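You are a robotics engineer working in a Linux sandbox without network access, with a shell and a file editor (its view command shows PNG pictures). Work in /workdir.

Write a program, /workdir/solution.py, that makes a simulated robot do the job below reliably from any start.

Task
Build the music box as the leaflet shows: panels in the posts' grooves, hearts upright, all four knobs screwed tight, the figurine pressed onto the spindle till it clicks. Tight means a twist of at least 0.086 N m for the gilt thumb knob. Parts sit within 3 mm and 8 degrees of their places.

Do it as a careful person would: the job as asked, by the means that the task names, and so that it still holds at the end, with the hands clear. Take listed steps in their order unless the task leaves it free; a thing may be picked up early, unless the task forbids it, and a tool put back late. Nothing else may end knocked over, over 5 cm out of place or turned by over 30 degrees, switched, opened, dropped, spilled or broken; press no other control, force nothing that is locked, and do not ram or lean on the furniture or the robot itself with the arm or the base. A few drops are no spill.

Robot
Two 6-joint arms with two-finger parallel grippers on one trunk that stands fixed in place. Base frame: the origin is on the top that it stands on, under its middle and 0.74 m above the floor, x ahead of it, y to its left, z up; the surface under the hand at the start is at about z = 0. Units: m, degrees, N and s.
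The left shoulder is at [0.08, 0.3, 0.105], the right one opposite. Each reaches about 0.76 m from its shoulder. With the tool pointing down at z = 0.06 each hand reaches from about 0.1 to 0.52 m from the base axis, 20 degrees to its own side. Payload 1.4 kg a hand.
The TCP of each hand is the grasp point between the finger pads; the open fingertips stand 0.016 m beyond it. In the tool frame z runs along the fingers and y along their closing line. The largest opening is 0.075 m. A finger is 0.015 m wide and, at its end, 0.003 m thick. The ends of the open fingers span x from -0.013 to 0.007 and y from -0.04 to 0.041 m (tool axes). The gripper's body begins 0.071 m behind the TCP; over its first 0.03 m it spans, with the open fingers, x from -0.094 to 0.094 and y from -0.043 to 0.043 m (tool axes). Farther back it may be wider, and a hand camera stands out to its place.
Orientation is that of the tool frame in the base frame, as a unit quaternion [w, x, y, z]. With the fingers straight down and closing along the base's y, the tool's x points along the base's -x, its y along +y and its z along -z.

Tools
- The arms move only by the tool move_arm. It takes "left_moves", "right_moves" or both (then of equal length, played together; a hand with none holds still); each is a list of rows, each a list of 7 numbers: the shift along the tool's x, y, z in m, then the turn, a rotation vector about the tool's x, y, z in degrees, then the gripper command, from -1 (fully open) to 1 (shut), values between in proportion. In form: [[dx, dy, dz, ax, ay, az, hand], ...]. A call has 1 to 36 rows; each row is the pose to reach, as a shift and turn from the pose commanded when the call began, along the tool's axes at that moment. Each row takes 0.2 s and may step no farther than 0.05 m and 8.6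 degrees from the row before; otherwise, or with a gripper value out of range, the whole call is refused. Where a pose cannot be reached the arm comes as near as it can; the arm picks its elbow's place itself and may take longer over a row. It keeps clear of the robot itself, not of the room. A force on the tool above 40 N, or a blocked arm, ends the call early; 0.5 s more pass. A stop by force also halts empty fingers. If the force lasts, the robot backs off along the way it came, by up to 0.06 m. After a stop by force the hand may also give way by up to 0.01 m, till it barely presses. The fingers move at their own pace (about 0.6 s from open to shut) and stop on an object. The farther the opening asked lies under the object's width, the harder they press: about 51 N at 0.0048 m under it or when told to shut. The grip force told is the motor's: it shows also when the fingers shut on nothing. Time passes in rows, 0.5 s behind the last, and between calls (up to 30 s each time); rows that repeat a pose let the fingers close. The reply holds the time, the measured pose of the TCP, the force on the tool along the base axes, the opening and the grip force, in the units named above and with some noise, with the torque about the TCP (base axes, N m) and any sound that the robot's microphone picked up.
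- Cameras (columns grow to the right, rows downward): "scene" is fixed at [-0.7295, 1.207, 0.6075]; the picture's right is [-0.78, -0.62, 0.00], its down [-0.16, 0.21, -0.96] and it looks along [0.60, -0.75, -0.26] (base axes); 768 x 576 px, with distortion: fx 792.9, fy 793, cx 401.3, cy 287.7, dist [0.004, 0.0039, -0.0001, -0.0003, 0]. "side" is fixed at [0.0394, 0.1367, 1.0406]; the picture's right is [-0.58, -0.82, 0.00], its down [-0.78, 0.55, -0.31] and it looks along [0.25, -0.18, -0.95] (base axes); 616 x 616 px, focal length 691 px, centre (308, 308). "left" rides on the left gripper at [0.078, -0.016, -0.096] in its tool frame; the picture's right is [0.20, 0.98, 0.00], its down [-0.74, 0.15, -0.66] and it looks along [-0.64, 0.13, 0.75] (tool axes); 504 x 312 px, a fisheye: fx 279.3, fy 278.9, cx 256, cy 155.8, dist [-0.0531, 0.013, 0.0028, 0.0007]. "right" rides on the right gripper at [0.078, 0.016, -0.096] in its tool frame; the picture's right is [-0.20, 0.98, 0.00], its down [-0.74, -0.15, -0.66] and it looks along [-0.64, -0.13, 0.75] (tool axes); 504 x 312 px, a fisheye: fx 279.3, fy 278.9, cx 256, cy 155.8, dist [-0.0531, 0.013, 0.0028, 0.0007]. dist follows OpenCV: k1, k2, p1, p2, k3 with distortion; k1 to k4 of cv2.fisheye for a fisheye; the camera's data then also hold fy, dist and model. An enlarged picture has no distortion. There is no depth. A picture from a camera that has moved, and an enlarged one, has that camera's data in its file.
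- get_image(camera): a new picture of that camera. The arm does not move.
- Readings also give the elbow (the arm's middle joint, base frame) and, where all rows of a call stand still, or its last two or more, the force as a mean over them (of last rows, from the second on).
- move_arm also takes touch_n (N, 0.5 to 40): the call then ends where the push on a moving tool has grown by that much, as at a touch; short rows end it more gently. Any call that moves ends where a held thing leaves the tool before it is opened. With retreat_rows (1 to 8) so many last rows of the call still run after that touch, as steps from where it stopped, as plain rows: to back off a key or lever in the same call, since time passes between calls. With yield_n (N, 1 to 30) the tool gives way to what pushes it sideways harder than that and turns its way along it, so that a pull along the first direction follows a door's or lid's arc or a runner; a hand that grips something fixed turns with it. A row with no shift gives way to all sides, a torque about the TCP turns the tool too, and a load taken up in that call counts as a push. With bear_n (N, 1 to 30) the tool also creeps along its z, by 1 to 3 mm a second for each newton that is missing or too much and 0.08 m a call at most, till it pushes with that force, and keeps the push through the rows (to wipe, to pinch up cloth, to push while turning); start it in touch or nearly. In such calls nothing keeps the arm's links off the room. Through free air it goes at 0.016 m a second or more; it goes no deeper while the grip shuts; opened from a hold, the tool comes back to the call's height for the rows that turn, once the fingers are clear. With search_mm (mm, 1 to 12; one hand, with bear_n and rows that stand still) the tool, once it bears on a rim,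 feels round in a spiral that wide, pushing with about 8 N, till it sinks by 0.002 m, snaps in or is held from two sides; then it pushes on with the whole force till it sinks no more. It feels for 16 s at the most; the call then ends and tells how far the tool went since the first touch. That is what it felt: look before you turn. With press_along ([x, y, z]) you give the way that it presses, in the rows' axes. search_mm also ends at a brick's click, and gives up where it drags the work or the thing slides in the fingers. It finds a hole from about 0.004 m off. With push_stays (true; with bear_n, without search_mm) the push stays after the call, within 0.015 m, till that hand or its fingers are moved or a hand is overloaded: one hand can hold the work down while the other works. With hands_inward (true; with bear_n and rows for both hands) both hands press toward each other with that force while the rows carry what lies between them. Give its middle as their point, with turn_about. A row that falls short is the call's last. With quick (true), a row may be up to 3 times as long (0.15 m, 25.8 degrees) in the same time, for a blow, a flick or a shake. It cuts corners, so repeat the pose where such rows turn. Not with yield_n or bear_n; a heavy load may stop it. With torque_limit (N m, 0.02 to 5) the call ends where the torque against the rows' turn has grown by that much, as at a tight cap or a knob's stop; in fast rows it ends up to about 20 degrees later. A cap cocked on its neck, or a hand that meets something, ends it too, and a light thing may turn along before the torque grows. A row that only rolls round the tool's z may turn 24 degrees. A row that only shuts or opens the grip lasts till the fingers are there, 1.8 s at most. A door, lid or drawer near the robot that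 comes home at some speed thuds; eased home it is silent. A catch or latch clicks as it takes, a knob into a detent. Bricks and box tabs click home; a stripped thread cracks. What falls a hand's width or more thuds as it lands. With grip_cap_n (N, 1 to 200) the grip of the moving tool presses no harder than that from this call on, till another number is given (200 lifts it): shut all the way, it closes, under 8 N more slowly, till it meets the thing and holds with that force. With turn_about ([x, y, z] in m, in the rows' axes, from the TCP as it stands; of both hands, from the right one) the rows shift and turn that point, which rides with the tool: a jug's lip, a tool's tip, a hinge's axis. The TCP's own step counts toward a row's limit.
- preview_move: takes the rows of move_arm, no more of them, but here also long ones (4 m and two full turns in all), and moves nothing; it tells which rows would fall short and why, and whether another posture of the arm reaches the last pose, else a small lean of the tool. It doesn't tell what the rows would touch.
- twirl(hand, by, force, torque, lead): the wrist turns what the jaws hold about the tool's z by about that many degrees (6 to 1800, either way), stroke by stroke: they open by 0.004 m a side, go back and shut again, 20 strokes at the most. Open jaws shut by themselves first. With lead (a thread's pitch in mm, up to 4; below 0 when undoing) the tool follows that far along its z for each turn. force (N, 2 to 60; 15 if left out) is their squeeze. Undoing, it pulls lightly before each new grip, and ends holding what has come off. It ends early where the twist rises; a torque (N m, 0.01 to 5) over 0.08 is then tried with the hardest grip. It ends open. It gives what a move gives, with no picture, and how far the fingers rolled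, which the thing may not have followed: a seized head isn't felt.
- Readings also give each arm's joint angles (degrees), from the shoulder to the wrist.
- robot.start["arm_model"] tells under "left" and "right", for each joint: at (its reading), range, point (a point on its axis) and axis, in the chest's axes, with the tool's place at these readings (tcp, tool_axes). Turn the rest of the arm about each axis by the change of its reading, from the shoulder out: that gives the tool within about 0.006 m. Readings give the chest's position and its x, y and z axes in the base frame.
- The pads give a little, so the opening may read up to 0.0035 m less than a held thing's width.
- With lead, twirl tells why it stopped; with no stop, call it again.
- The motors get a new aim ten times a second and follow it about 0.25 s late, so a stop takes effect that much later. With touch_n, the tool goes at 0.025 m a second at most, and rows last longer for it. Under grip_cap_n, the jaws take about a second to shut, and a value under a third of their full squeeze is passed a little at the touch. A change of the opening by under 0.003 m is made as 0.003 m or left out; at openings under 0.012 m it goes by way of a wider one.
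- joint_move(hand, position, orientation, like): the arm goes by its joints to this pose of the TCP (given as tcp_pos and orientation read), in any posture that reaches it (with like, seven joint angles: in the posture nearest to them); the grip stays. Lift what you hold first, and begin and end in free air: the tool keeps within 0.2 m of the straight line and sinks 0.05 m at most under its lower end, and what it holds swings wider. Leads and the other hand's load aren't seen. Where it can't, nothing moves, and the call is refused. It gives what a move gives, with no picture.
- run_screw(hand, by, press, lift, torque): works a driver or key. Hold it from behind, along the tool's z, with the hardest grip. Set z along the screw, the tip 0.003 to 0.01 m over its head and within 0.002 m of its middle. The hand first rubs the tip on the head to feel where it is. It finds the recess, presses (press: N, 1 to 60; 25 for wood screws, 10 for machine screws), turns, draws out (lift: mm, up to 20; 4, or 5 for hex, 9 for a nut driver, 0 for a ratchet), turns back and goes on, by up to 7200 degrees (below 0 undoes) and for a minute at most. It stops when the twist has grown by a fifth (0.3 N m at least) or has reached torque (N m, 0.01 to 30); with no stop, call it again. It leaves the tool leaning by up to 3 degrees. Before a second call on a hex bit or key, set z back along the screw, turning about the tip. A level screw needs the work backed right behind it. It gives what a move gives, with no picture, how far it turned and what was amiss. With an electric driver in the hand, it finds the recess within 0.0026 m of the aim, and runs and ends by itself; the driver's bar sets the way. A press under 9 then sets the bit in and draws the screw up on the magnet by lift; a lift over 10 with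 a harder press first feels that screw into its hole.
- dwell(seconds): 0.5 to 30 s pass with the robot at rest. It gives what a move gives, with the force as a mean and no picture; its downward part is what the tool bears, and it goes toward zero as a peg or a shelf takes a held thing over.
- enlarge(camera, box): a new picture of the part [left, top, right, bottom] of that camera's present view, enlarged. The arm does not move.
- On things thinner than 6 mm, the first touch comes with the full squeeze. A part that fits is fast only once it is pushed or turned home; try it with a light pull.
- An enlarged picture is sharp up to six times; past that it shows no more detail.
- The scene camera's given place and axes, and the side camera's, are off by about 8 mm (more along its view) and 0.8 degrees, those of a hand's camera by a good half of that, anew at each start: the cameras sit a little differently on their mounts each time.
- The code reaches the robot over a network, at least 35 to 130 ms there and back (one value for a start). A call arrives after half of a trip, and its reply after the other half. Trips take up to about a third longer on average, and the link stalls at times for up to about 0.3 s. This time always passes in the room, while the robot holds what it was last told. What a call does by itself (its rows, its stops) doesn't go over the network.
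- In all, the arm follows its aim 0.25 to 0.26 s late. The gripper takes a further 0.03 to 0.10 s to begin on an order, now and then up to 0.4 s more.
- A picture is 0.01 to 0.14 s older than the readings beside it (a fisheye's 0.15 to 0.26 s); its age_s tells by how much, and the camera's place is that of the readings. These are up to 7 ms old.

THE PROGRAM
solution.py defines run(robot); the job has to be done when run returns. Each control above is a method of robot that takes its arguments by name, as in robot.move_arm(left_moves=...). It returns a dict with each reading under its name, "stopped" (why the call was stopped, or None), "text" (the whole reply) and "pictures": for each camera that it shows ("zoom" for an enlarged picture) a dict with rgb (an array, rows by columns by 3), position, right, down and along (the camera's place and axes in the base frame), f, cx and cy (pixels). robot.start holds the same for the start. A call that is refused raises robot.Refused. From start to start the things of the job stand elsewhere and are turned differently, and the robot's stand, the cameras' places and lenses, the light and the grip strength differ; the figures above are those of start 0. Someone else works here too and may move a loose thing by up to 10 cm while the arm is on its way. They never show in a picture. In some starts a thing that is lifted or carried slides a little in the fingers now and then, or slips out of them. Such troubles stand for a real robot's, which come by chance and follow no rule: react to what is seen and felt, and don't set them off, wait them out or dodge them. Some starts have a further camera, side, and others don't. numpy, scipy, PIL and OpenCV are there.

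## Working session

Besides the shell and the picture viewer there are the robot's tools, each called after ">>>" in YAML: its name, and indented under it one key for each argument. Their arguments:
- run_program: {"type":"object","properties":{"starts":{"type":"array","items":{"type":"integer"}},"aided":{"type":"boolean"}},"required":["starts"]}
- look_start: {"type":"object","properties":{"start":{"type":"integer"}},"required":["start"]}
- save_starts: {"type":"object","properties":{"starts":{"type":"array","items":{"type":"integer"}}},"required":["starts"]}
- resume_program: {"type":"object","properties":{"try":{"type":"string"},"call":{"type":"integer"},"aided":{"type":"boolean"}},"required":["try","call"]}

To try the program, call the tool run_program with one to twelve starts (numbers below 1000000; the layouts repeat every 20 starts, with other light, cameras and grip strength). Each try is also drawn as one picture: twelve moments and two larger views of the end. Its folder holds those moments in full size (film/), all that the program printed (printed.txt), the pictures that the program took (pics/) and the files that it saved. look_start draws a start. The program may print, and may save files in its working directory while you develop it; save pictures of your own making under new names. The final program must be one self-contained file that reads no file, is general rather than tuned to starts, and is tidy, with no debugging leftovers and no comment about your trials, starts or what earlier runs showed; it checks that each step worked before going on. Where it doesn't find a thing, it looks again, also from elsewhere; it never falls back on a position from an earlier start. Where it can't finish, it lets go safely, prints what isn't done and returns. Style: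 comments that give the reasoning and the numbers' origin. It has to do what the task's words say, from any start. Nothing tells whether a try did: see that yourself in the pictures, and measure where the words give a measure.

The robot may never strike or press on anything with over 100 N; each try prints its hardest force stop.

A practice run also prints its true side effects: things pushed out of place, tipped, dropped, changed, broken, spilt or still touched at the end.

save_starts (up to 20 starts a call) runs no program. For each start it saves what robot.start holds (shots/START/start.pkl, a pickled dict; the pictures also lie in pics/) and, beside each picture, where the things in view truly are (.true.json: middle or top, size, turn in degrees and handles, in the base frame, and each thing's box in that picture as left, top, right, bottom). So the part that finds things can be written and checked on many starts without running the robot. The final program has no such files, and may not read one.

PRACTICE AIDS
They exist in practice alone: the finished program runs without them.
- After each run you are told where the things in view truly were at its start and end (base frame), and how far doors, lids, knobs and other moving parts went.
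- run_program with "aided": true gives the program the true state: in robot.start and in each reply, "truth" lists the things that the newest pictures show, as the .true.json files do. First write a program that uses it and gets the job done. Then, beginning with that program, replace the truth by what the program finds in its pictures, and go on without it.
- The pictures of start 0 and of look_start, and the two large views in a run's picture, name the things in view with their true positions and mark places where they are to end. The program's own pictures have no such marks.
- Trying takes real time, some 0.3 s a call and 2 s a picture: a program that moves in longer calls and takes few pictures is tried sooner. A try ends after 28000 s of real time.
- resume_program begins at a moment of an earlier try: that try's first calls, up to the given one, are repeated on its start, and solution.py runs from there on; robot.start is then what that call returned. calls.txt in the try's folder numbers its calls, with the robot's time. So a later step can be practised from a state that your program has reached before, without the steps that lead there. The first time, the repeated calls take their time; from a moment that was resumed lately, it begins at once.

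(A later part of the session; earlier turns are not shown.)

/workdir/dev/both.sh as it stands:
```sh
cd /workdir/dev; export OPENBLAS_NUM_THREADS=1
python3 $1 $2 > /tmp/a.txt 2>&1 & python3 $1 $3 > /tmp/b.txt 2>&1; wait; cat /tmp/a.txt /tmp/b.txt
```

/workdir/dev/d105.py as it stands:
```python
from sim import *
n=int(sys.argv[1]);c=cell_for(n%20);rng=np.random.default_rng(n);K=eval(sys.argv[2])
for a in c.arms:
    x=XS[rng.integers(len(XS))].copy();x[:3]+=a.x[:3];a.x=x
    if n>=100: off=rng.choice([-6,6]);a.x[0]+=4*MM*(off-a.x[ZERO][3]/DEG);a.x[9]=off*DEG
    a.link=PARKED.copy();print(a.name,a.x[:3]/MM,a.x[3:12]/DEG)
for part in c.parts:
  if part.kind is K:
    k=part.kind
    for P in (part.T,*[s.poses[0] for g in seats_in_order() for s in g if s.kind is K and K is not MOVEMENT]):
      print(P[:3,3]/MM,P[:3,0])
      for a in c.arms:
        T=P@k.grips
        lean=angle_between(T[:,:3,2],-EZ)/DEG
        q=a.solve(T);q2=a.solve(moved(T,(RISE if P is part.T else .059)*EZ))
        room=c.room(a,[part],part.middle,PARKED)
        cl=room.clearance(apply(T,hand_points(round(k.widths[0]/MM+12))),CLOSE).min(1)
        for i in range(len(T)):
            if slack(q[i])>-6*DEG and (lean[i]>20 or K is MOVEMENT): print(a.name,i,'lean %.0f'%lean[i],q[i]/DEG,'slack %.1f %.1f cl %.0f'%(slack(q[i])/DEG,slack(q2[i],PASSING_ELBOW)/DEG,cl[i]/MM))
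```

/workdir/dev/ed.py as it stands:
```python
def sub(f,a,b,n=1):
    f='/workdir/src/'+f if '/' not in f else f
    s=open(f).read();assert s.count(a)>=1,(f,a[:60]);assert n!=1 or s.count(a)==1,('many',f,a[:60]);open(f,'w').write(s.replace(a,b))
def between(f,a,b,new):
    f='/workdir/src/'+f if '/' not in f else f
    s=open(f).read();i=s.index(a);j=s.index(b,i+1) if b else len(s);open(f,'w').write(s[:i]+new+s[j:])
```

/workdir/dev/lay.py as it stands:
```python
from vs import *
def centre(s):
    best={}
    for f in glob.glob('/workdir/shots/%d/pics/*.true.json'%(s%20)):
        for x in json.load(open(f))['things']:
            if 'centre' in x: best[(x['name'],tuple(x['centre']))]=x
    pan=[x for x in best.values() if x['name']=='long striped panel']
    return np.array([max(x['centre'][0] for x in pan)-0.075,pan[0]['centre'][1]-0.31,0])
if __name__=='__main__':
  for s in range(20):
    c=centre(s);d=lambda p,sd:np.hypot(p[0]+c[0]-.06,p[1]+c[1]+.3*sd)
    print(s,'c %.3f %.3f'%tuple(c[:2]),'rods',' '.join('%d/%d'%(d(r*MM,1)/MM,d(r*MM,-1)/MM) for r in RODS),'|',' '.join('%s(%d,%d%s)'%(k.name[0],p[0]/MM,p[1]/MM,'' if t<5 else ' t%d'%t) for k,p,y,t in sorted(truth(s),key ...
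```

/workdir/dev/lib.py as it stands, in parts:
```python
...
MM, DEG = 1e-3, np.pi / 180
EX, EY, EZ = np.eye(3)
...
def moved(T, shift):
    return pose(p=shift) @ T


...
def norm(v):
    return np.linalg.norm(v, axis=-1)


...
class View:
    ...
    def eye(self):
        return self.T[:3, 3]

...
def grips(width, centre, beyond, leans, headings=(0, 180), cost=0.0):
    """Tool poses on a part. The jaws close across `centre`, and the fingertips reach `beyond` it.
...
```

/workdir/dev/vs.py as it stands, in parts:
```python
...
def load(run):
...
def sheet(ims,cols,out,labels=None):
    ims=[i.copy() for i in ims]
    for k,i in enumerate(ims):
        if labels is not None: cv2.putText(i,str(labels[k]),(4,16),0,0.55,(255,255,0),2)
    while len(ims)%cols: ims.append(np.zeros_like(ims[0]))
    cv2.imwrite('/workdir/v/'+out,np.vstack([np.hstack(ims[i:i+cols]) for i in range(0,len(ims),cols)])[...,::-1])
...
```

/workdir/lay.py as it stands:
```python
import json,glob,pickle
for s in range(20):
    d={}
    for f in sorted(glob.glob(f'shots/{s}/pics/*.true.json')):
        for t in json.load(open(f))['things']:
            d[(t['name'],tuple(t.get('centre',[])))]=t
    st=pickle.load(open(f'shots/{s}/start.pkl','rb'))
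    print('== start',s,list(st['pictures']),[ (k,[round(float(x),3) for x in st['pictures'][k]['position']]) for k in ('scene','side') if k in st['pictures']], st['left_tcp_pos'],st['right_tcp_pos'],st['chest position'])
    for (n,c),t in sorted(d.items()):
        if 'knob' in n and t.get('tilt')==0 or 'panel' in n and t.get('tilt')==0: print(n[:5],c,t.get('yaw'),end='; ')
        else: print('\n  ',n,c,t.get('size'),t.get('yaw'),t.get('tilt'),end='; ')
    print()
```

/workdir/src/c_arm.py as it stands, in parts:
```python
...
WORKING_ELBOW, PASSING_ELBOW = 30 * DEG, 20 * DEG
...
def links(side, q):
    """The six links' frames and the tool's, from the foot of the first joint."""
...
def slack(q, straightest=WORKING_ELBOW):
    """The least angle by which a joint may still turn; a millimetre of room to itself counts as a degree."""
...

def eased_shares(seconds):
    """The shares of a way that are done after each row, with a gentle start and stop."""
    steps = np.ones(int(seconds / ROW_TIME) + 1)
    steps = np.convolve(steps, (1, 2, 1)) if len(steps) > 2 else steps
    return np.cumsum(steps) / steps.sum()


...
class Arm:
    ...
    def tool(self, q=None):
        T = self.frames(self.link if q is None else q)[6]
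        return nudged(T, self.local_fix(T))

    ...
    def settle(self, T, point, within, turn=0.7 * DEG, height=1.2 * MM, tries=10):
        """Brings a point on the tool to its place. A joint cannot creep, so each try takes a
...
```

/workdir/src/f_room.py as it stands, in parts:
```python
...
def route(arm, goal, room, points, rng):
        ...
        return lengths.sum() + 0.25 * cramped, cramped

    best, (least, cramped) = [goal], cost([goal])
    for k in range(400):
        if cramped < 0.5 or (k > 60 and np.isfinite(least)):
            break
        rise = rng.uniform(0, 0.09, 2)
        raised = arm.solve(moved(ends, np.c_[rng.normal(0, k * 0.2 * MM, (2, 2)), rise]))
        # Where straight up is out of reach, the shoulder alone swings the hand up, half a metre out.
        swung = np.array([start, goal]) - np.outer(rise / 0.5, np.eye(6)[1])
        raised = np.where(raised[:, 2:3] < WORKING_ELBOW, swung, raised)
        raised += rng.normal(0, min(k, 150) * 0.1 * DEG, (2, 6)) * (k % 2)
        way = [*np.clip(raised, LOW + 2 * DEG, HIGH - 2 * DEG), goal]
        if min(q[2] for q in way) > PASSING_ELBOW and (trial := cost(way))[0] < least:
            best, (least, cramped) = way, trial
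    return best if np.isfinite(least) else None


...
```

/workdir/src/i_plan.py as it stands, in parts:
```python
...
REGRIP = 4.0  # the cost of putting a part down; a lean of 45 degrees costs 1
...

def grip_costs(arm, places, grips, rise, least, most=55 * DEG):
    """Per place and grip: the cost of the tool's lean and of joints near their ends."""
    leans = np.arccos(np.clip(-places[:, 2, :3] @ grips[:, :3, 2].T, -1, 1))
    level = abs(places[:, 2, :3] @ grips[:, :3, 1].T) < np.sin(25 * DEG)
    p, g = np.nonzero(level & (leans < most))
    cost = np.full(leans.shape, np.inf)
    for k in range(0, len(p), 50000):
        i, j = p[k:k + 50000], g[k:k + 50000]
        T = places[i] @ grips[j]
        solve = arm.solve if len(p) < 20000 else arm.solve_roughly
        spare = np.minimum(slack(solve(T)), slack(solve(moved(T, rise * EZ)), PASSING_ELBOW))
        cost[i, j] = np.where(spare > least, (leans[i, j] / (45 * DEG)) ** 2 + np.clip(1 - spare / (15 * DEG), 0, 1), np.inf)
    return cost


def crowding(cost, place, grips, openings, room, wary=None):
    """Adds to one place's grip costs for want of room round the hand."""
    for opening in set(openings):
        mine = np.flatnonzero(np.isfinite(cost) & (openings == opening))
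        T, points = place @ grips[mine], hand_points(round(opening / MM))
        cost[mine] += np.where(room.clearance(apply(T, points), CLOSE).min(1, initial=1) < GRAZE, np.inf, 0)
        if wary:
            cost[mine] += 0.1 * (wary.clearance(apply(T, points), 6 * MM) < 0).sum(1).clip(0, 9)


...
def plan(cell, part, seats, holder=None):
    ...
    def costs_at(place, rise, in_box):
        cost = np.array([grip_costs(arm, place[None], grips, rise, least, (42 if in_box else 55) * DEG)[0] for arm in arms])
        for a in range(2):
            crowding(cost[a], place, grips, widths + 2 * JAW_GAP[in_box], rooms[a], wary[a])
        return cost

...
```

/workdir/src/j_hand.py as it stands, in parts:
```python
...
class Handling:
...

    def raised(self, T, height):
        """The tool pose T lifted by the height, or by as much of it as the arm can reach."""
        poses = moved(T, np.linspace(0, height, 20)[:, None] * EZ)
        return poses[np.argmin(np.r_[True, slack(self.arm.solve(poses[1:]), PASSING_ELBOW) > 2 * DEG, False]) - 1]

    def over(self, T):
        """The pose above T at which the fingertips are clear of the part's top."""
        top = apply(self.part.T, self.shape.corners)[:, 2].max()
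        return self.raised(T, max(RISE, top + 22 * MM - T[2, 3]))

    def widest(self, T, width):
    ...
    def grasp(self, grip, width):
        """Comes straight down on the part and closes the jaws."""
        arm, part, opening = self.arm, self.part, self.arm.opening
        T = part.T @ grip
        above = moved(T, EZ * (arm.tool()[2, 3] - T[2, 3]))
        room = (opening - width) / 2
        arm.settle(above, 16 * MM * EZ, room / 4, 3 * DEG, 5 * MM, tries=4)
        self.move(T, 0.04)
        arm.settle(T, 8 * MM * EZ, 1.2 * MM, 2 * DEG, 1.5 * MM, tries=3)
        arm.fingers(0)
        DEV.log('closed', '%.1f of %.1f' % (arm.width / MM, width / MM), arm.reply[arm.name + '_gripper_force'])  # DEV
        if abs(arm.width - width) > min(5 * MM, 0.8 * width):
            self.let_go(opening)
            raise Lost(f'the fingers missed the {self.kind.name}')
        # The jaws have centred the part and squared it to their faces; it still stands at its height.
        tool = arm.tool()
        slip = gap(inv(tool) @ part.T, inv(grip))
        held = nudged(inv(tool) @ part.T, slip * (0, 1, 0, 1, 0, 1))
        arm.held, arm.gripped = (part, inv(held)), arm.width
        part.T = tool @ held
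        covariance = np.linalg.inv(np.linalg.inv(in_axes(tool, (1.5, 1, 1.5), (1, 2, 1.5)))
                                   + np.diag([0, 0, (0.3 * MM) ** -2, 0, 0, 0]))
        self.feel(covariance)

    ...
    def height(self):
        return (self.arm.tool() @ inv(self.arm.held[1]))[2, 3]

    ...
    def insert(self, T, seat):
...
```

```bash
cd /workdir; python3 - <<'E'
import sys;sys.path.insert(0,'dev')
from ed import *
between('i_plan.py','def grip_costs','def crowding','''def grip_costs(arm, places, grips, rise, least, most=55 * DEG, swing=np.inf):
    """Per place and grip: the cost of the tool's lean and of joints near their ends, and the cost
    `swing` where the hand cannot rise straight up from there."""
    leans = np.arccos(np.clip(-places[:, 2, :3] @ grips[:, :3, 2].T, -1, 1))
    level = abs(places[:, 2, :3] @ grips[:, :3, 1].T) < np.sin(25 * DEG)
    p, g = np.nonzero(level & (leans < most))
    cost = np.full(leans.shape, np.inf)
    for k in range(0, len(p), 50000):
        i, j = p[k:k + 50000], g[k:k + 50000]
        T = places[i] @ grips[j]
        solve = arm.solve if len(p) < 20000 else arm.solve_roughly
        there, above = slack(solve(T)), slack(solve(moved(T, rise * EZ)), PASSING_ELBOW)
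        cost[i, j] = ((leans[i, j] / (45 * DEG)) ** 2 + np.clip(1 - np.minimum(there, above) / (15 * DEG), 0, 1)
                      + np.where(there > least, 0, np.inf) + np.where(above > least, 0, swing))
    return cost


''')
sub('i_plan.py','''        cost = np.array([grip_costs(arm, place[None], grips, rise, least, (42 if in_box else 55) * DEG)[0] for arm in arms])
''','''        limits = (42 * DEG, np.inf) if in_box else (55 * DEG, REGRIP + 1)
        cost = np.array([grip_costs(arm, place[None], grips, rise, least, *limits)[0] for arm in arms])
''')
between('j_hand.py','    def raised(','    def over(','''    def raised(self, T, height):
        """The tool pose T lifted by the height: straight up as far as the arm reaches, then swung
        up by the shoulder."""
        arm = self.arm
        heights = np.linspace(0, height, 20)
        q = arm.solve(moved(T, heights[:, None] * EZ))
        k = np.argmin(np.r_[True, slack(q[1:], PASSING_ELBOW) > 2 * DEG, False]) - 1
        return arm.tool(swung(q[k], height - heights[k]))

''')
sub('j_hand.py','''        above = moved(T, EZ * (arm.tool()[2, 3] - T[2, 3]))
        room = (opening - width) / 2
        arm.settle(above, 16 * MM * EZ, room / 4, 3 * DEG, 5 * MM, tries=4)
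''','''        arm.settle(self.raised(T, arm.tool()[2, 3] - T[2, 3]), 16 * MM * EZ, (opening - width) / 8, 3 * DEG, 5 * MM, tries=4)
''')
sub('c_arm.py','def eased_shares','''def swung(q, height):
    """The posture in which the shoulder alone has raised the hand by about this height."""
    reach = np.maximum(norm(links(1, q)[6][..., :2, 3]), 0.3)
    return q - np.multiply.outer(height / reach, np.eye(6)[1])


def eased_shares''')
sub('f_room.py','''        # Where straight up is out of reach, the shoulder alone swings the hand up, half a metre out.
        swung = np.array([start, goal]) - np.outer(rise / 0.5, np.eye(6)[1])
        raised = np.where(raised[:, 2:3] < WORKING_ELBOW, swung, raised)
''','''        raised = np.where(raised[:, 2:3] < WORKING_ELBOW, swung(np.array([start, goal]), rise), raised)
''')
E
python3 build.py; cd dev; sh both.sh sim.py "207 227 245" "219 239";  python3 d105.py 219 SHORT_PANEL | cut -c1-100 | head -22
```

```text
207:|m L29>29 R14>14 |f R16>14 R40>43 R15>14 8s
227:|m L29>29 R14>14 |f R16>14 R40>43 R15>14 7s
245:|p R19>19 R19>19 |p R0>0 L39>49 R29>29 |f R0>0 R40>44 R15>14 9s
219:|m L14>14 L7>7 |f R0>0 R40>44 R14>14 8s
239:|m L14>14 L7>7 |f R14>14 L40>44 L15>14 7s
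right [-211.3 -332.6   -1.1] [-0.  -0.9 -0.3  0.   0.3 -0.3  6.  -1.3  0.7]
left [-253.3  272.1   -1.6] [ 0.2 -1.  -0.3  0.   0.3  0.3 -6.   0.1  0.6]
[-45. 310.  18.] [ 0. -1.  0.]
left 1 lean 38 [ -27.8    0.8  120.4   84.2   57.3 -123.7] slack -5.7 -5.7 cl 18
left 2 lean 30 [ -22.8   -3.8  122.4   79.8   62.4 -116.1] slack 1.9 1.1 cl 18
left 3 lean 23 [ -17.3   -7.5  124.2   76.1   68.4 -108.9] slack 9.1 4.8 cl 19
left 9 lean 23 [ 17.9  -4.8 129.8  68.2 110.9 -71.1] slack 19.8 12.4 cl 19
left 10 lean 30 [ 22.2  -0.4 129.7  68.9 117.1 -65.2] slack 19.1 11.7 cl 19
left 11 lean 38 [ 25.8   4.8 129.3  70.3 122.7 -59.1] slack 17.7 10.4 cl 18
left 12 lean 45 [ 28.7  10.8 128.6  72.2 127.7 -52.8] slack 15.8 8.5 cl 19
left 13 lean 45 [ 14.1  -4.5 127.6  76.7 133.  109.2] slack 8.8 4.0 cl 18
left 14 lean 38 [  8.7  -8.4 128.   73.1 126.8 100.5] slack 14.9 7.7 cl 18
left 15 lean 30 [  2.7 -11.  128.   70.5 119.8  92.8] slack 17.5 10.4 cl 18
left 16 lean 23 [ -3.5 -12.1 127.8  68.8 112.4  85.8] slack 19.2 12.1 cl 19
left 22 lean 23 [-34.9   4.5 121.   73.7  71.8  52.7] slack 14.3 7.3 cl 19
left 23 lean 30 [-38.1   9.9 119.2  76.3  66.9  47.7] slack 11.7 4.8 cl 19
left 24 lean 38 [-40.8  15.7 117.3  79.3  62.6  42.6] slack 8.7 1.9 cl 18
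left 25 lean 45 [-42.8  21.8 115.4  82.8  58.8  37.4] slack 5.2 -1.3 cl 19
[ 0. 48. 31.] [1. 0. 0.]
right 0 lean 45 [ 72.6  24.2  90.6  42.2 133.2  65.2] slack 44.8 32.9 cl 29
right 1 lean 38 [ 69.7  25.8  85.6  47.3 125.5  64.2] slack 40.7 27.5 cl 29
right 2 lean 30 [ 66.8  28.1  80.2  52.5 118.   62.8] slack 35.5 21.8 cl 29
```

```bash
cd /workdir/dev; (time sh both.sh sim.py "$(seq -s ' ' 260 289)" "$(seq -s ' ' 290 319)") 2>&1 | grep -E 'FAIL|real|rror'
```

```text
real	3m28.140s
```

>>> run_program:
  starts: [45,46,50,36]

```text
start 45: the program ran to its end; ended at 1861 s after 937 calls; force stops 0; side effects: none; picture: runs/030_start45/film.png
truly, at the start (base frame, m): musical movement middle [0.464, -0.022, 0.054], turned -170.0 degrees; grooved corner post middle [0.446, -0.153, 0.043], turned 152.0 degrees; grooved corner post middle [0.494, -0.124, 0.043], turned 97.0 degrees; grooved corner post middle [0.252, -0.099, 0.043], turned -89.0 degrees; grooved corner post middle [0.136, 0.028, 0.01], turned 84.0 degrees; long striped panel middle [0.42, 0.24, 0.041], turned -90.0 degrees; long striped panel middle [0.36, 0.24, 0.041], turned -90.0 degrees; short striped panel middle [0.3, 0.24, 0.041], turned -90.0 degrees; short striped panel middle [0.24, 0.24, 0.041], turned -90.0 degrees; music box deck middle [0.431, -0.298, 0.027], turned 37.0 degrees; gilt thumb knob middle [0.27, -0.22, 0.028], turned -90.0 degrees; gilt thumb knob middle [0.27, -0.275, 0.028], turned -90.0 degrees; gilt thumb knob middle [0.27, -0.33, 0.028], turned -90.0 degrees; gilt thumb knob middle [0.27, -0.385, 0.028], turned -90.0 degrees; turntable figurine middle [0.346, -0.435, 0.034], turned -21.0 degrees; pink baby t-shirt middle [0.268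, 0.476, 0.034], its own corners (two of the hem, then the upper outer ends) [[0.22, 0.437, 0.002], [0.251, 0.454, 0.002], [0.348, 0.425, 0.006], [0.231, 0.566, 0.001]], the middle of its top edge [0.348, 0.519, 0.008], 23% lying open
truly, at the end (base frame, m): musical movement middle [0.345, -0.07, 0.067], turned -91.0 degrees; grooved corner post middle [0.381, -0.118, 0.053], turned 89.0 degrees; grooved corner post middle [0.382, -0.022, 0.053], turned 180.0 degrees; grooved corner post middle [0.31, -0.021, 0.053], turned -91.0 degrees; grooved corner post middle [0.309, -0.117, 0.053], turned 0.0 degrees; long striped panel middle [0.309, -0.069, 0.054], turned -91.0 degrees; long striped panel middle [0.381, -0.071, 0.054], turned -91.0 degrees; short striped panel middle [0.346, -0.022, 0.054], turned -1.0 degrees; short striped panel middle [0.345, -0.118, 0.054], turned 179.0 degrees; music box deck middle [0.345, -0.07, 0.086], turned 89.0 degrees; gilt thumb knob middle [0.382, -0.022, 0.093], turned -111.0 degrees; gilt thumb knob middle [0.381, -0.118, 0.093], turned 31.0 degrees; gilt thumb knob middle [0.31, -0.022, 0.093], turned 55.0 degrees; gilt thumb knob middle [0.309, -0.118, 0.093], turned 41.0 degrees; turntable figurine middle [0.345, -0.07, 0.127], turned 90.0 degrees; pink baby t-shirt middle [0.268, 0.476, 0.034], its own corners (two of the hem, then the upper outer ends) [[0.22, 0.437, 0.002], [0.251, 0.454, 0.002], [0.348, 0.425, 0.006], [0.231, 0.566, 0.001]], the middle of its top edge [0.348, 0.519, 0.008], 23% lying open
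Setback: the right arm stopped: stopped in row 8 (right hand): the held thing left the tool; the commanded pose is now the measured one
Setback: the short panel does not go in
Setback: the knob is not seen where it was
The music box is built.

start 46: the program ran to its end; ended at 1611 s after 772 calls; force stops 0; side effects: none; picture: runs/030_start46/film.png
truly, at the start (base frame, m): musical movement middle [0.379, 0.216, 0.054], turned 71.0 degrees; grooved corner post middle [0.423, 0.033, 0.043], turned 81.0 degrees; grooved corner post middle [0.443, 0.196, 0.043], turned 5.0 degrees; grooved corner post middle [0.134, 0.19, 0.01], turned -82.0 degrees; grooved corner post middle [0.2, -0.021, 0.043], turned -156.0 degrees; long striped panel middle [0.42, 0.34, 0.041], turned -90.0 degrees; long striped panel middle [0.36, 0.34, 0.041], turned -90.0 degrees; short striped panel middle [0.3, 0.34, 0.041], turned -90.0 degrees; short striped panel middle [0.24, 0.34, 0.041], turned -90.0 degrees; music box deck middle [0.449, -0.345, 0.027], turned -28.0 degrees; gilt thumb knob middle [0.27, -0.12, 0.028], turned -90.0 degrees; gilt thumb knob middle [0.27, -0.175, 0.028], turned -90.0 degrees; gilt thumb knob middle [0.27, -0.23, 0.028], turned -90.0 degrees; gilt thumb knob middle [0.27, -0.285, 0.028], turned -90.0 degrees; turntable figurine middle [0.319, -0.344, 0.034], turned 175.0 degrees; rose-print napkin middle [0.29, -0.523, 0.018], its own corners [[0.259, -0.455, 0.001], [0.165, -0.549, 0.003], [0.4, -0.551, 0.001], [0.365, -0.447, 0.002]], 27% lying open
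truly, at the end (base frame, m): musical movement middle [0.345, 0.03, 0.067], turned -91.0 degrees; grooved corner post middle [0.382, 0.077, 0.053], turned 180.0 degrees; grooved corner post middle [0.308, -0.018, 0.053], turned -1.0 degrees; grooved corner post middle [0.381, -0.019, 0.053], turned 89.0 degrees; grooved corner post middle [0.31, 0.078, 0.053], turned -91.0 degrees; long striped panel middle [0.309, 0.03, 0.054], turned 89.0 degrees; long striped panel middle [0.381, 0.029, 0.054], turned 89.0 degrees; short striped panel middle [0.344, -0.019, 0.054], turned 179.0 degrees; short striped panel middle [0.346, 0.077, 0.054], turned 179.0 degrees; music box deck middle [0.345, 0.03, 0.086], turned 89.0 degrees; gilt thumb knob middle [0.382, 0.077, 0.093], turned -145.0 degrees; gilt thumb knob middle [0.31, 0.078, 0.093], turned -77.0 degrees; gilt thumb knob middle [0.381, -0.019, 0.093], turned 18.0 degrees; gilt thumb knob middle [0.309, -0.018, 0.093], turned 67.0 degrees; turntable figurine middle [0.345, 0.03, 0.127], turned -92.0 degrees; rose-print napkin middle [0.29, -0.523, 0.018], its own corners [[0.259, -0.455, 0.001], [0.165, -0.549, 0.003], [0.4, -0.551, 0.001], [0.365, -0.447, 0.002]], 27% lying open
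Setback: the figurine is not seen where it was
The music box is built.

start 50: the program ran to its end; ended at 1518 s after 721 calls; force stops 0; side effects: none; picture: runs/030_start50/film.png
truly, at the start (base frame, m): musical movement middle [0.322, 0.15, 0.054], turned 8.0 degrees; grooved corner post middle [0.466, 0.124, 0.043], turned 148.0 degrees; grooved corner post middle [0.407, 0.148, 0.043], turned 65.0 degrees; grooved corner post middle [0.211, -0.096, 0.043], turned -18.0 degrees; grooved corner post middle [0.144, -0.155, 0.01], turned -56.0 degrees; long striped panel middle [0.42, 0.24, 0.041], turned -90.0 degrees; long striped panel middle [0.36, 0.24, 0.041], turned -90.0 degrees; short striped panel middle [0.3, 0.24, 0.041], turned -90.0 degrees; short striped panel middle [0.24, 0.24, 0.041], turned -90.0 degrees; music box deck middle [0.368, -0.319, 0.027], turned -3.0 degrees; gilt thumb knob middle [0.27, -0.22, 0.028], turned -90.0 degrees; gilt thumb knob middle [0.27, -0.275, 0.028], turned -90.0 degrees; gilt thumb knob middle [0.27, -0.33, 0.028], turned -90.0 degrees; gilt thumb knob middle [0.27, -0.385, 0.028], turned -90.0 degrees; turntable figurine middle [0.412, -0.555, 0.013], turned 93.0 degrees; pink baby t-shirt middle [0.268, 0.476, 0.034], its own corners (two of the hem, then the upper outer ends) [[0.22, 0.437, 0.002], [0.251, 0.454, 0.002], [0.348, 0.425, 0.006], [0.231, 0.566, 0.001]], the middle of its top edge [0.348, 0.519, 0.008], 23% lying open
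truly, at the end (base frame, m): musical movement middle [0.345, -0.07, 0.067], turned -91.0 degrees; grooved corner post middle [0.382, -0.023, 0.053], turned 180.0 degrees; grooved corner post middle [0.31, -0.022, 0.053], turned -91.0 degrees; grooved corner post middle [0.308, -0.117, 0.053], turned -1.0 degrees; grooved corner post middle [0.381, -0.118, 0.053], turned 89.0 degrees; long striped panel middle [0.309, -0.069, 0.054], turned -91.0 degrees; long striped panel middle [0.381, -0.07, 0.054], turned -91.0 degrees; short striped panel middle [0.344, -0.117, 0.054], turned 179.0 degrees; short striped panel middle [0.346, -0.022, 0.054], turned -1.0 degrees; music box deck middle [0.345, -0.07, 0.086], turned -91.0 degrees; gilt thumb knob middle [0.309, -0.118, 0.093], turned 66.0 degrees; gilt thumb knob middle [0.382, -0.022, 0.093], turned 12.0 degrees; gilt thumb knob middle [0.31, -0.022, 0.093], turned 91.0 degrees; gilt thumb knob middle [0.381, -0.118, 0.093], turned 26.0 degrees; turntable figurine middle [0.345, -0.07, 0.127], turned -91.0 degrees; pink baby t-shirt middle [0.268, 0.476, 0.034], its own corners (two of the hem, then the upper outer ends) [[0.22, 0.437, 0.002], [0.251, 0.454, 0.002], [0.348, 0.425, 0.006], [0.231, 0.566, 0.001]], the middle of its top edge [0.348, 0.519, 0.008], 23% lying open
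The music box is built.

start 36: the program ran to its end; ended at 1806 s after 917 calls; force stops 0; side effects: none; picture: runs/030_start36/film.png
truly, at the start (base frame, m): musical movement middle [0.388, 0.171, 0.054], turned -93.0 degrees; grooved corner post middle [0.338, 0.185, 0.043], turned 5.0 degrees; grooved corner post middle [0.478, -0.025, 0.043], turned -158.0 degrees; grooved corner post middle [0.153, 0.156, 0.01], turned -84.0 degrees; grooved corner post middle [0.263, -0.075, 0.043], turned 44.0 degrees; long striped panel middle [0.42, 0.29, 0.041], turned -90.0 degrees; long striped panel middle [0.36, 0.29, 0.041], turned -90.0 degrees; short striped panel middle [0.3, 0.29, 0.041], turned -90.0 degrees; short striped panel middle [0.24, 0.29, 0.041], turned -90.0 degrees; music box deck middle [0.431, -0.273, 0.027], turned 8.0 degrees; gilt thumb knob middle [0.27, -0.17, 0.028], turned -90.0 degrees; gilt thumb knob middle [0.27, -0.225, 0.028], turned -90.0 degrees; gilt thumb knob middle [0.27, -0.28, 0.028], turned -90.0 degrees; gilt thumb knob middle [0.27, -0.335, 0.028], turned -90.0 degrees; turntable figurine middle [0.287, -0.382, 0.034], turned 15.0 degrees; pink baby t-shirt middle [0.268, 0.526, 0.034], its own corners (two of the hem, then the upper outer ends) [[0.22, 0.487, 0.002], [0.251, 0.504, 0.002], [0.348, 0.475, 0.006], [0.231, 0.616, 0.001]], the middle of its top edge [0.348, 0.569, 0.008], 23% lying open
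truly, at the end (base frame, m): musical movement middle [0.346, -0.02, 0.067], turned -90.0 degrees; grooved corner post middle [0.31, 0.028, 0.053], turned -91.0 degrees; grooved corner post middle [0.382, -0.068, 0.053], turned 89.0 degrees; grooved corner post middle [0.382, 0.028, 0.053], turned 1.0 degrees; grooved corner post middle [0.31, -0.068, 0.053], turned 0.0 degrees; long striped panel middle [0.268, 0.134, 0.041], turned 45.0 degrees; long striped panel middle [0.309, -0.021, 0.054], turned -90.0 degrees; short striped panel middle [0.3, 0.29, 0.041], turned -90.0 degrees; short striped panel middle [0.24, 0.29, 0.041], turned -90.0 degrees; music box deck middle [0.431, -0.273, 0.027], turned 8.0 degrees; gilt thumb knob middle [0.27, -0.17, 0.028], turned -90.0 degrees; gilt thumb knob middle [0.27, -0.225, 0.028], turned -90.0 degrees; gilt thumb knob middle [0.27, -0.28, 0.028], turned -90.0 degrees; gilt thumb knob middle [0.27, -0.335, 0.028], turned -90.0 degrees; turntable figurine middle [0.287, -0.382, 0.034], turned 15.0 degrees; pink baby t-shirt middle [0.268, 0.526, 0.034], its own corners (two of the hem, then the upper outer ends) [[0.22, 0.487, 0.002], [0.251, 0.504, 0.002], [0.348, 0.475, 0.006], [0.231, 0.616, 0.001]], the middle of its top edge [0.348, 0.569, 0.008], 23% lying open
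Setback: the left arm stopped: it fell short
Setback: the long panel does not go in
Setback: the long panel does not go in
Setback: the long panel does not go in
Setback: the long panel does not go in
Setback: the long panel does not go in
Setback: the long panel does not go in
Setback: the long panel does not go in
Not built in: long panel, short panel, short panel, deck, knob, knob, knob, knob, figurine
```

```bash
cd /workdir; grep -E 'found|closely|== plan|spot|feel|wide|seen|!!|short|find_in|grooves' runs/030_start36/log.txt | cut -c1-150 | head -75
```

```text
[15] found short panel 0.66 [-104.7  310.2   41.4]
[15] found long panel 0.58 [ 15.3 310.2  41.1]
[15] found long panel 0.59 [ 75.3 310.3  41.4]
[15] found short panel 0.56 [-44.7 310.2  41.5]
[15] found deck 0.55 [  86.2 -252.5   26.1]
[15] found movement 0.44 [ 43.3 191.3  53.4]
[19]   closely 0.47
[19] found figurine 0.54 [ -58.  -362.1   34.2]
[19] found post 0.50 [-81.5 -54.7  42.5]
[19] found post 0.63 [-191.4  176.1    9.9]
[19] found post 0.56 [ -6.8 205.3  42.9]
[19] found post 0.50 [132.9  -4.6  43. ]
[19] found knob 0.54 [ -74.9 -149.8   27.4]
[19] found knob 0.59 [ -74.6 -314.6   27.4]
[19] found knob 0.59 [ -74.7 -259.6   27.6]
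[19] found knob 0.56 [ -74.7 -204.6   27.5]
[19] == plan movement left 0.1 seat lean 8 > 7 t=86
[20] spot movement 0.51 [-0.  -0.2 -0.4  0.1  0.  -0.4]
[21] feel 0.49 [ 0.  -0.   0.1  0.1 -0.2 -0.6]
[21] == plan movement left 0.1 seat lean 8 > 7 t=105
[22] wide 0.47
[22] feel 0.52 [-0.2 -0.   0.3 -0.1  0.3 -0.2]
[24] wide 0.45
[24] feel 0.52 [-0.2 -0.   0.1 -0.1 -0.1 -0. ]
[26] seen 0.55 [ 0.  -0.6 -0.6 -0.   0.1  0.1]
[26] == plan post right 0.5 seat lean 11 > 10 t=154
[27] spot post 0.53 [-0.1 -0.3  0.7 -0.3 -0.4 -0. ]
[28] feel 0.60 [ 0.1  0.1  0.4  0.3  0.1 -0. ]
[28] == plan post right 0.5 seat lean 10 > 10 t=175
[29] feel 0.52 [ 0.  -0.   0.2 -0.   0.1  0.1]
[33] seen 0.54 [  0.5   0.9   2.9  -0.1   0.1 -14.2]
[34] feel 0.51 [ 0.8  0.1 -0.2 -0.1  0.   0.2]
[35] seen 0.51 [-0.2  0.3  0.5 -0.4 -0.  -0.5]
[35] == plan post left 10.4 regrip lean 2 > 0 t=229
[36] spot post 0.66 [-0.1 -0.1  0.7  0.8  0.9 -0.3]
[37] feel 0.53 [ 0.1  0.1  0.2  0.3 -0.2  0.2]
[37] == plan post left 10.4 regrip lean 3 > 0 t=246
[38] feel 0.65 [0.2 0.  0.1 0.  0.1 0. ]
[38] == plan post left 6.4 regrip lean 40 > 50 t=257
[39] spot post 0.82 [  0.6  -0.8   0.3 178.4  -0.5  -0.8]
[39] == plan post right 6.4 regrip lean 40 > 50 t=264
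[40] spot post 0.81 [ -0.1   0.3   0.  -87.3   0.    0.8]
[40] == plan post right 3.6 seat lean 50 > 40 t=286
[41] spot post 0.50 [  0.3  -0.   -0.2 -91.   -0.2   0.4]
[41] == plan post left 6.4 regrip lean 40 > 50 t=296
[42] spot post 0.82 [ -0.2   0.    0.4 179.2  -0.2  -1.2]
[42] == plan post left 4.1 seat lean 49 > 40 t=313
[43] spot post 0.52 [   0.1   -0.    -0.4 -178.8    0.     1.4]
[43] == plan post left 6.4 regrip lean 40 > 50 t=321
[44] spot post 0.80 [ -0.1   0.    0.3 179.4   0.   -1.4]
[44] == plan post left 2.8 seat lean 49 > 40 t=329
[45] spot post 0.70 [ 0.   0.1 -0.2  0.1 -0.5  0. ]
[46] feel 0.65 [-0.5  0.3  1.   0.2  1.4 -1.1]
[46] == plan post left 1.7 seat lean 49 > 42 t=341
[47] feel 0.62 [ 0.7 -0.1 -0.8  0.3  2.3  0.3]
[49] feel 0.64 [ 0.   0.1  0.2 -0.1  0.2  0.1]
[53] seen 0.46 [-0.1 -0.7  2.9  0.7  0.1 -1.1]
[54] feel 0.62 [ 1.9 -0.1 -0.7  0.2  1.   0.3]
[57] seen 0.52 [-0.1 -1.   0.1 -0.1 -0.1  0.3]
[57] == plan post left 0.3 seat lean 10 > 10 t=470
[58] spot post 0.53 [-0.4 -0.3  0.3 -0.3  0.1 -0.1]
[59] feel 0.68 [-0.2  0.   0.1 -0.2 -0.4 -0.3]
[59] == plan post left 0.6 seat lean 8 > 8 t=482
[60] feel 0.53 [ 0.   0.   0.1 -0.1  0.1 -0.1]
[62] feel 0.52 [ 0. -0. -0.  0.  0. -0.]
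[64] feel 0.57 [ 0.  -0.  -0.1  0.   0.   0. ]
[68] seen 0.60 [-0.2 -0.6 -0.1 -0.2 -0.   0.1]
[68] == plan post right 5.0 regrip lean 20 > 20 t=601
[69] spot post 0.62 [ 0.4 -0.1 -0.  -0.  -0.4 -0. ]
[70] feel 0.67 [ 0.5  0.2  0.   0.1  0.1 -0.1]
[70] == plan post right 4.8 regrip lean 21 > 21 t=621
[71] feel 0.66 [ 0.  -0.   0.1 -0.   0.1  0.1]
[71] == plan post right 0.6 seat lean 20 > 20 t=634
[72] spot post 0.58 [ 0.6  0.1  0.  -0.1  0.1 -1. ]
[73] feel 0.64 [ 0.   0.2  0.1  0.4 -0.2  1.7]
```

View /workdir/runs/030_start36/film.png

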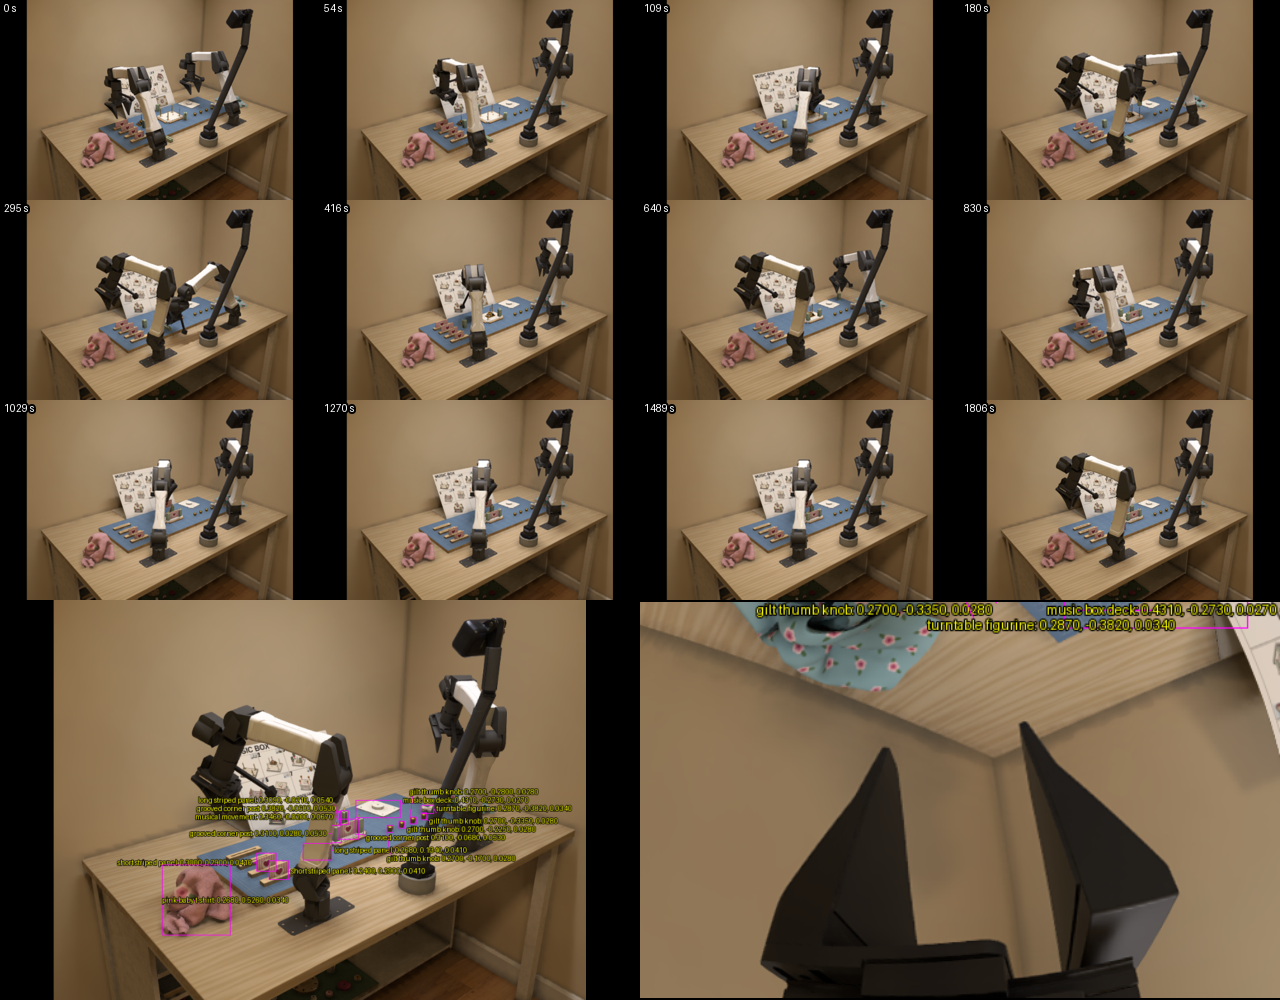

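```bash
cd /workdir/dev; cat vs.py | head -70; ls ../runs/030_start36/pics | grep zoom | sed -n '37,48p'
```

```text
import pickle,glob,sys,numpy as np,cv2
sys.path.insert(0,'/workdir');sys.path.insert(0,'/workdir/dev')
from lib import *
def load(run):
    d='/workdir/runs/'+run if not run.startswith('/') else run
    vs=pickle.load(open(d+'/views.pkl','rb'));fs=sorted(glob.glob(d+'/pics/*_zoom.png'),key=lambda f:int(f.split('/')[-1].split('_')[0]))[-len(vs):]
    class L:
        meta=vs;files=fs
        def __len__(s): return len(vs)
        def __getitem__(s,k):
            m=vs[k];v=View(dict(rgb=cv2.imread(fs[k])[...,::-1],f=m['f'],cx=m['cx'],cy=m['cy']),m['T']);v.tool=m['tool'];v.board_colour=m.get('board',v.board_colour);v.width=m['width'];v.m=m;v.carried=[];v.n=k;v.name=m['hand'];v.information=np.eye(6) if m['located'] else None;return v
    return L()
def sheet(ims,cols,out,labels=None):
    ims=[i.copy() for i in ims]
    for k,i in enumerate(ims):
        if labels is not None: cv2.putText(i,str(labels[k]),(4,16),0,0.55,(255,255,0),2)
    while len(ims)%cols: ims.append(np.zeros_like(ims[0]))
    cv2.imwrite('/workdir/v/'+out,np.vstack([np.hstack(ims[i:i+cols]) for i in range(0,len(ims),cols)])[...,::-1])
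def draw(view,items,im=None,z=1,col=((255,255,0),(0,255,255))):
    im=cv2.resize(view.rgb,None,fx=z,fy=z,interpolation=cv2.INTER_CUBIC) if im is None else im
    for shape,T in items:
        to=apply(inv(T),view.eye[None])[0]-shape.edge
        l,r=(shape.left*to).sum(1)>0,(shape.right*to).sum(1)>0
        for m,c in ((l!=r,col[0]),(l&r&shape.sharp,col[1])):
            P=apply(T,shape.edge[m]);ok=unhidden(view,P,items)
            for a,b in zip(view.project(P[ok]-0.25*shape.run[m][ok]@T[:3,:3].T),view.project(P[ok]+0.25*shape.run[m][ok]@T[:3,:3].T)):
                cv2.line(im,tuple(np.int32(((a+.5)*z-.5)*16)),tuple(np.int32(((b+.5)*z-.5)*16)),c,1,cv2.LINE_AA,4)
    return im
def objective(shape,T,views,sig):
    s=n=0
    for v,o in views:
        Tv=T(v) if callable(T) else T;sh=shape(v) if callable(shape) else shape
        P,w,ac,pl,st,sc=edge_matches(v,sh,Tv,o,3*sig)
        off=pl-(v.project(apply(Tv,P))*ac).sum(1,keepdims=True)
        s+=w@np.log(0.15+(st*np.exp(-.5*(off/max(sig*sc,0.8))**2)).max(1));n+=w.sum()
    return s/n
def dims(make,d,T,views,doubt,steps=(1,0.5,0.25,0.1),fixed=()):
    d=dict(d)
    for st in steps:
        sig=max(st*0.7,0.25)*MM
        for rep in range(2):
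            if doubt is not None: T,_,sc=fit(make(**d),T,views,np.diag(doubt**2),max(st*3,1)*MM)
            best=objective(make(**d),T,views,sig)
            for k in d:
                if k in fixed: continue
                for sg in (1,-1):
                    mv=False
                    while True:
                        e=dict(d);e[k]=round(e[k]+sg*st,2)
                        try:o=objective(make(**e),T,views,sig)
                        except Exception as x:break
                        if not o>best+1e-4:break
                        d,best,mv=e,o,True
                    if mv:break
    if doubt is not None:print('T',T[:3,3]/MM,rotvec(T[:3,:3])/DEG,'found %.2f'%sc)
    print(d,'%.3f'%best);return d,T
def crop(view,im,shape,T,size=400,z=1):
    uv=(view.project(apply(T,shape.corners))+.5)*z;c=(uv.min(0)+uv.max(0))/2;h=np.ptp(uv,axis=0).max()*0.56
    s=size/2/h;M=np.array([[s,0,size/2-s*c[0]],[0,s,size/2-s*c[1]]]);return cv2.warpAffine(im,M,(size,size),flags=cv2.INTER_LINEAR)
def show(views,shape,T,out,cols=4,size=380):
    sheet([crop(v,draw(v,[(shape,T)]+list(o),z=2),shape,T,size,2) for v,o in views],cols,out,[v.n for v,o in views])
import json
KINDS={'musical movement':MOVEMENT,'grooved corner post':POST,'long striped panel':LONG_PANEL,'short striped panel':SHORT_PANEL,'music box deck':DECK,'gilt thumb knob':KNOB,'turntable figurine':FIGURINE}
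def truth(s):
    best={}
    for f in glob.glob('/workdir/shots/%d/pics/*.true.json'%(s%20)):
        for x in json.load(open(f))['things']:
            if 'centre' in x: best[(x['name'],tuple(x['centre']))]=x
    pan=[x for x in best.values() if x['name']=='long striped panel']
    c=np.array([max(x['centre'][0] for x in pan)-0.075,pan[0]['centre'][1]-0.31,0])
050_zoom.json
050_zoom.png
051_zoom.json
051_zoom.png
054_zoom.json
054_zoom.png
061_zoom.json
061_zoom.png
065_zoom.json
065_zoom.png
066_zoom.json
066_zoom.png
```

```bash
cd /workdir/dev; python3 - <<'E'
from vs import *
L=load('030_start36');ks=[36,37,39,40,41,42,43,44,45,46,57,68]
sheet([cv2.resize(L[k].rgb,(336,336),interpolation=cv2.INTER_AREA) for k in ks],4,'a.png',ks)
E
```

```text
(no output)
```

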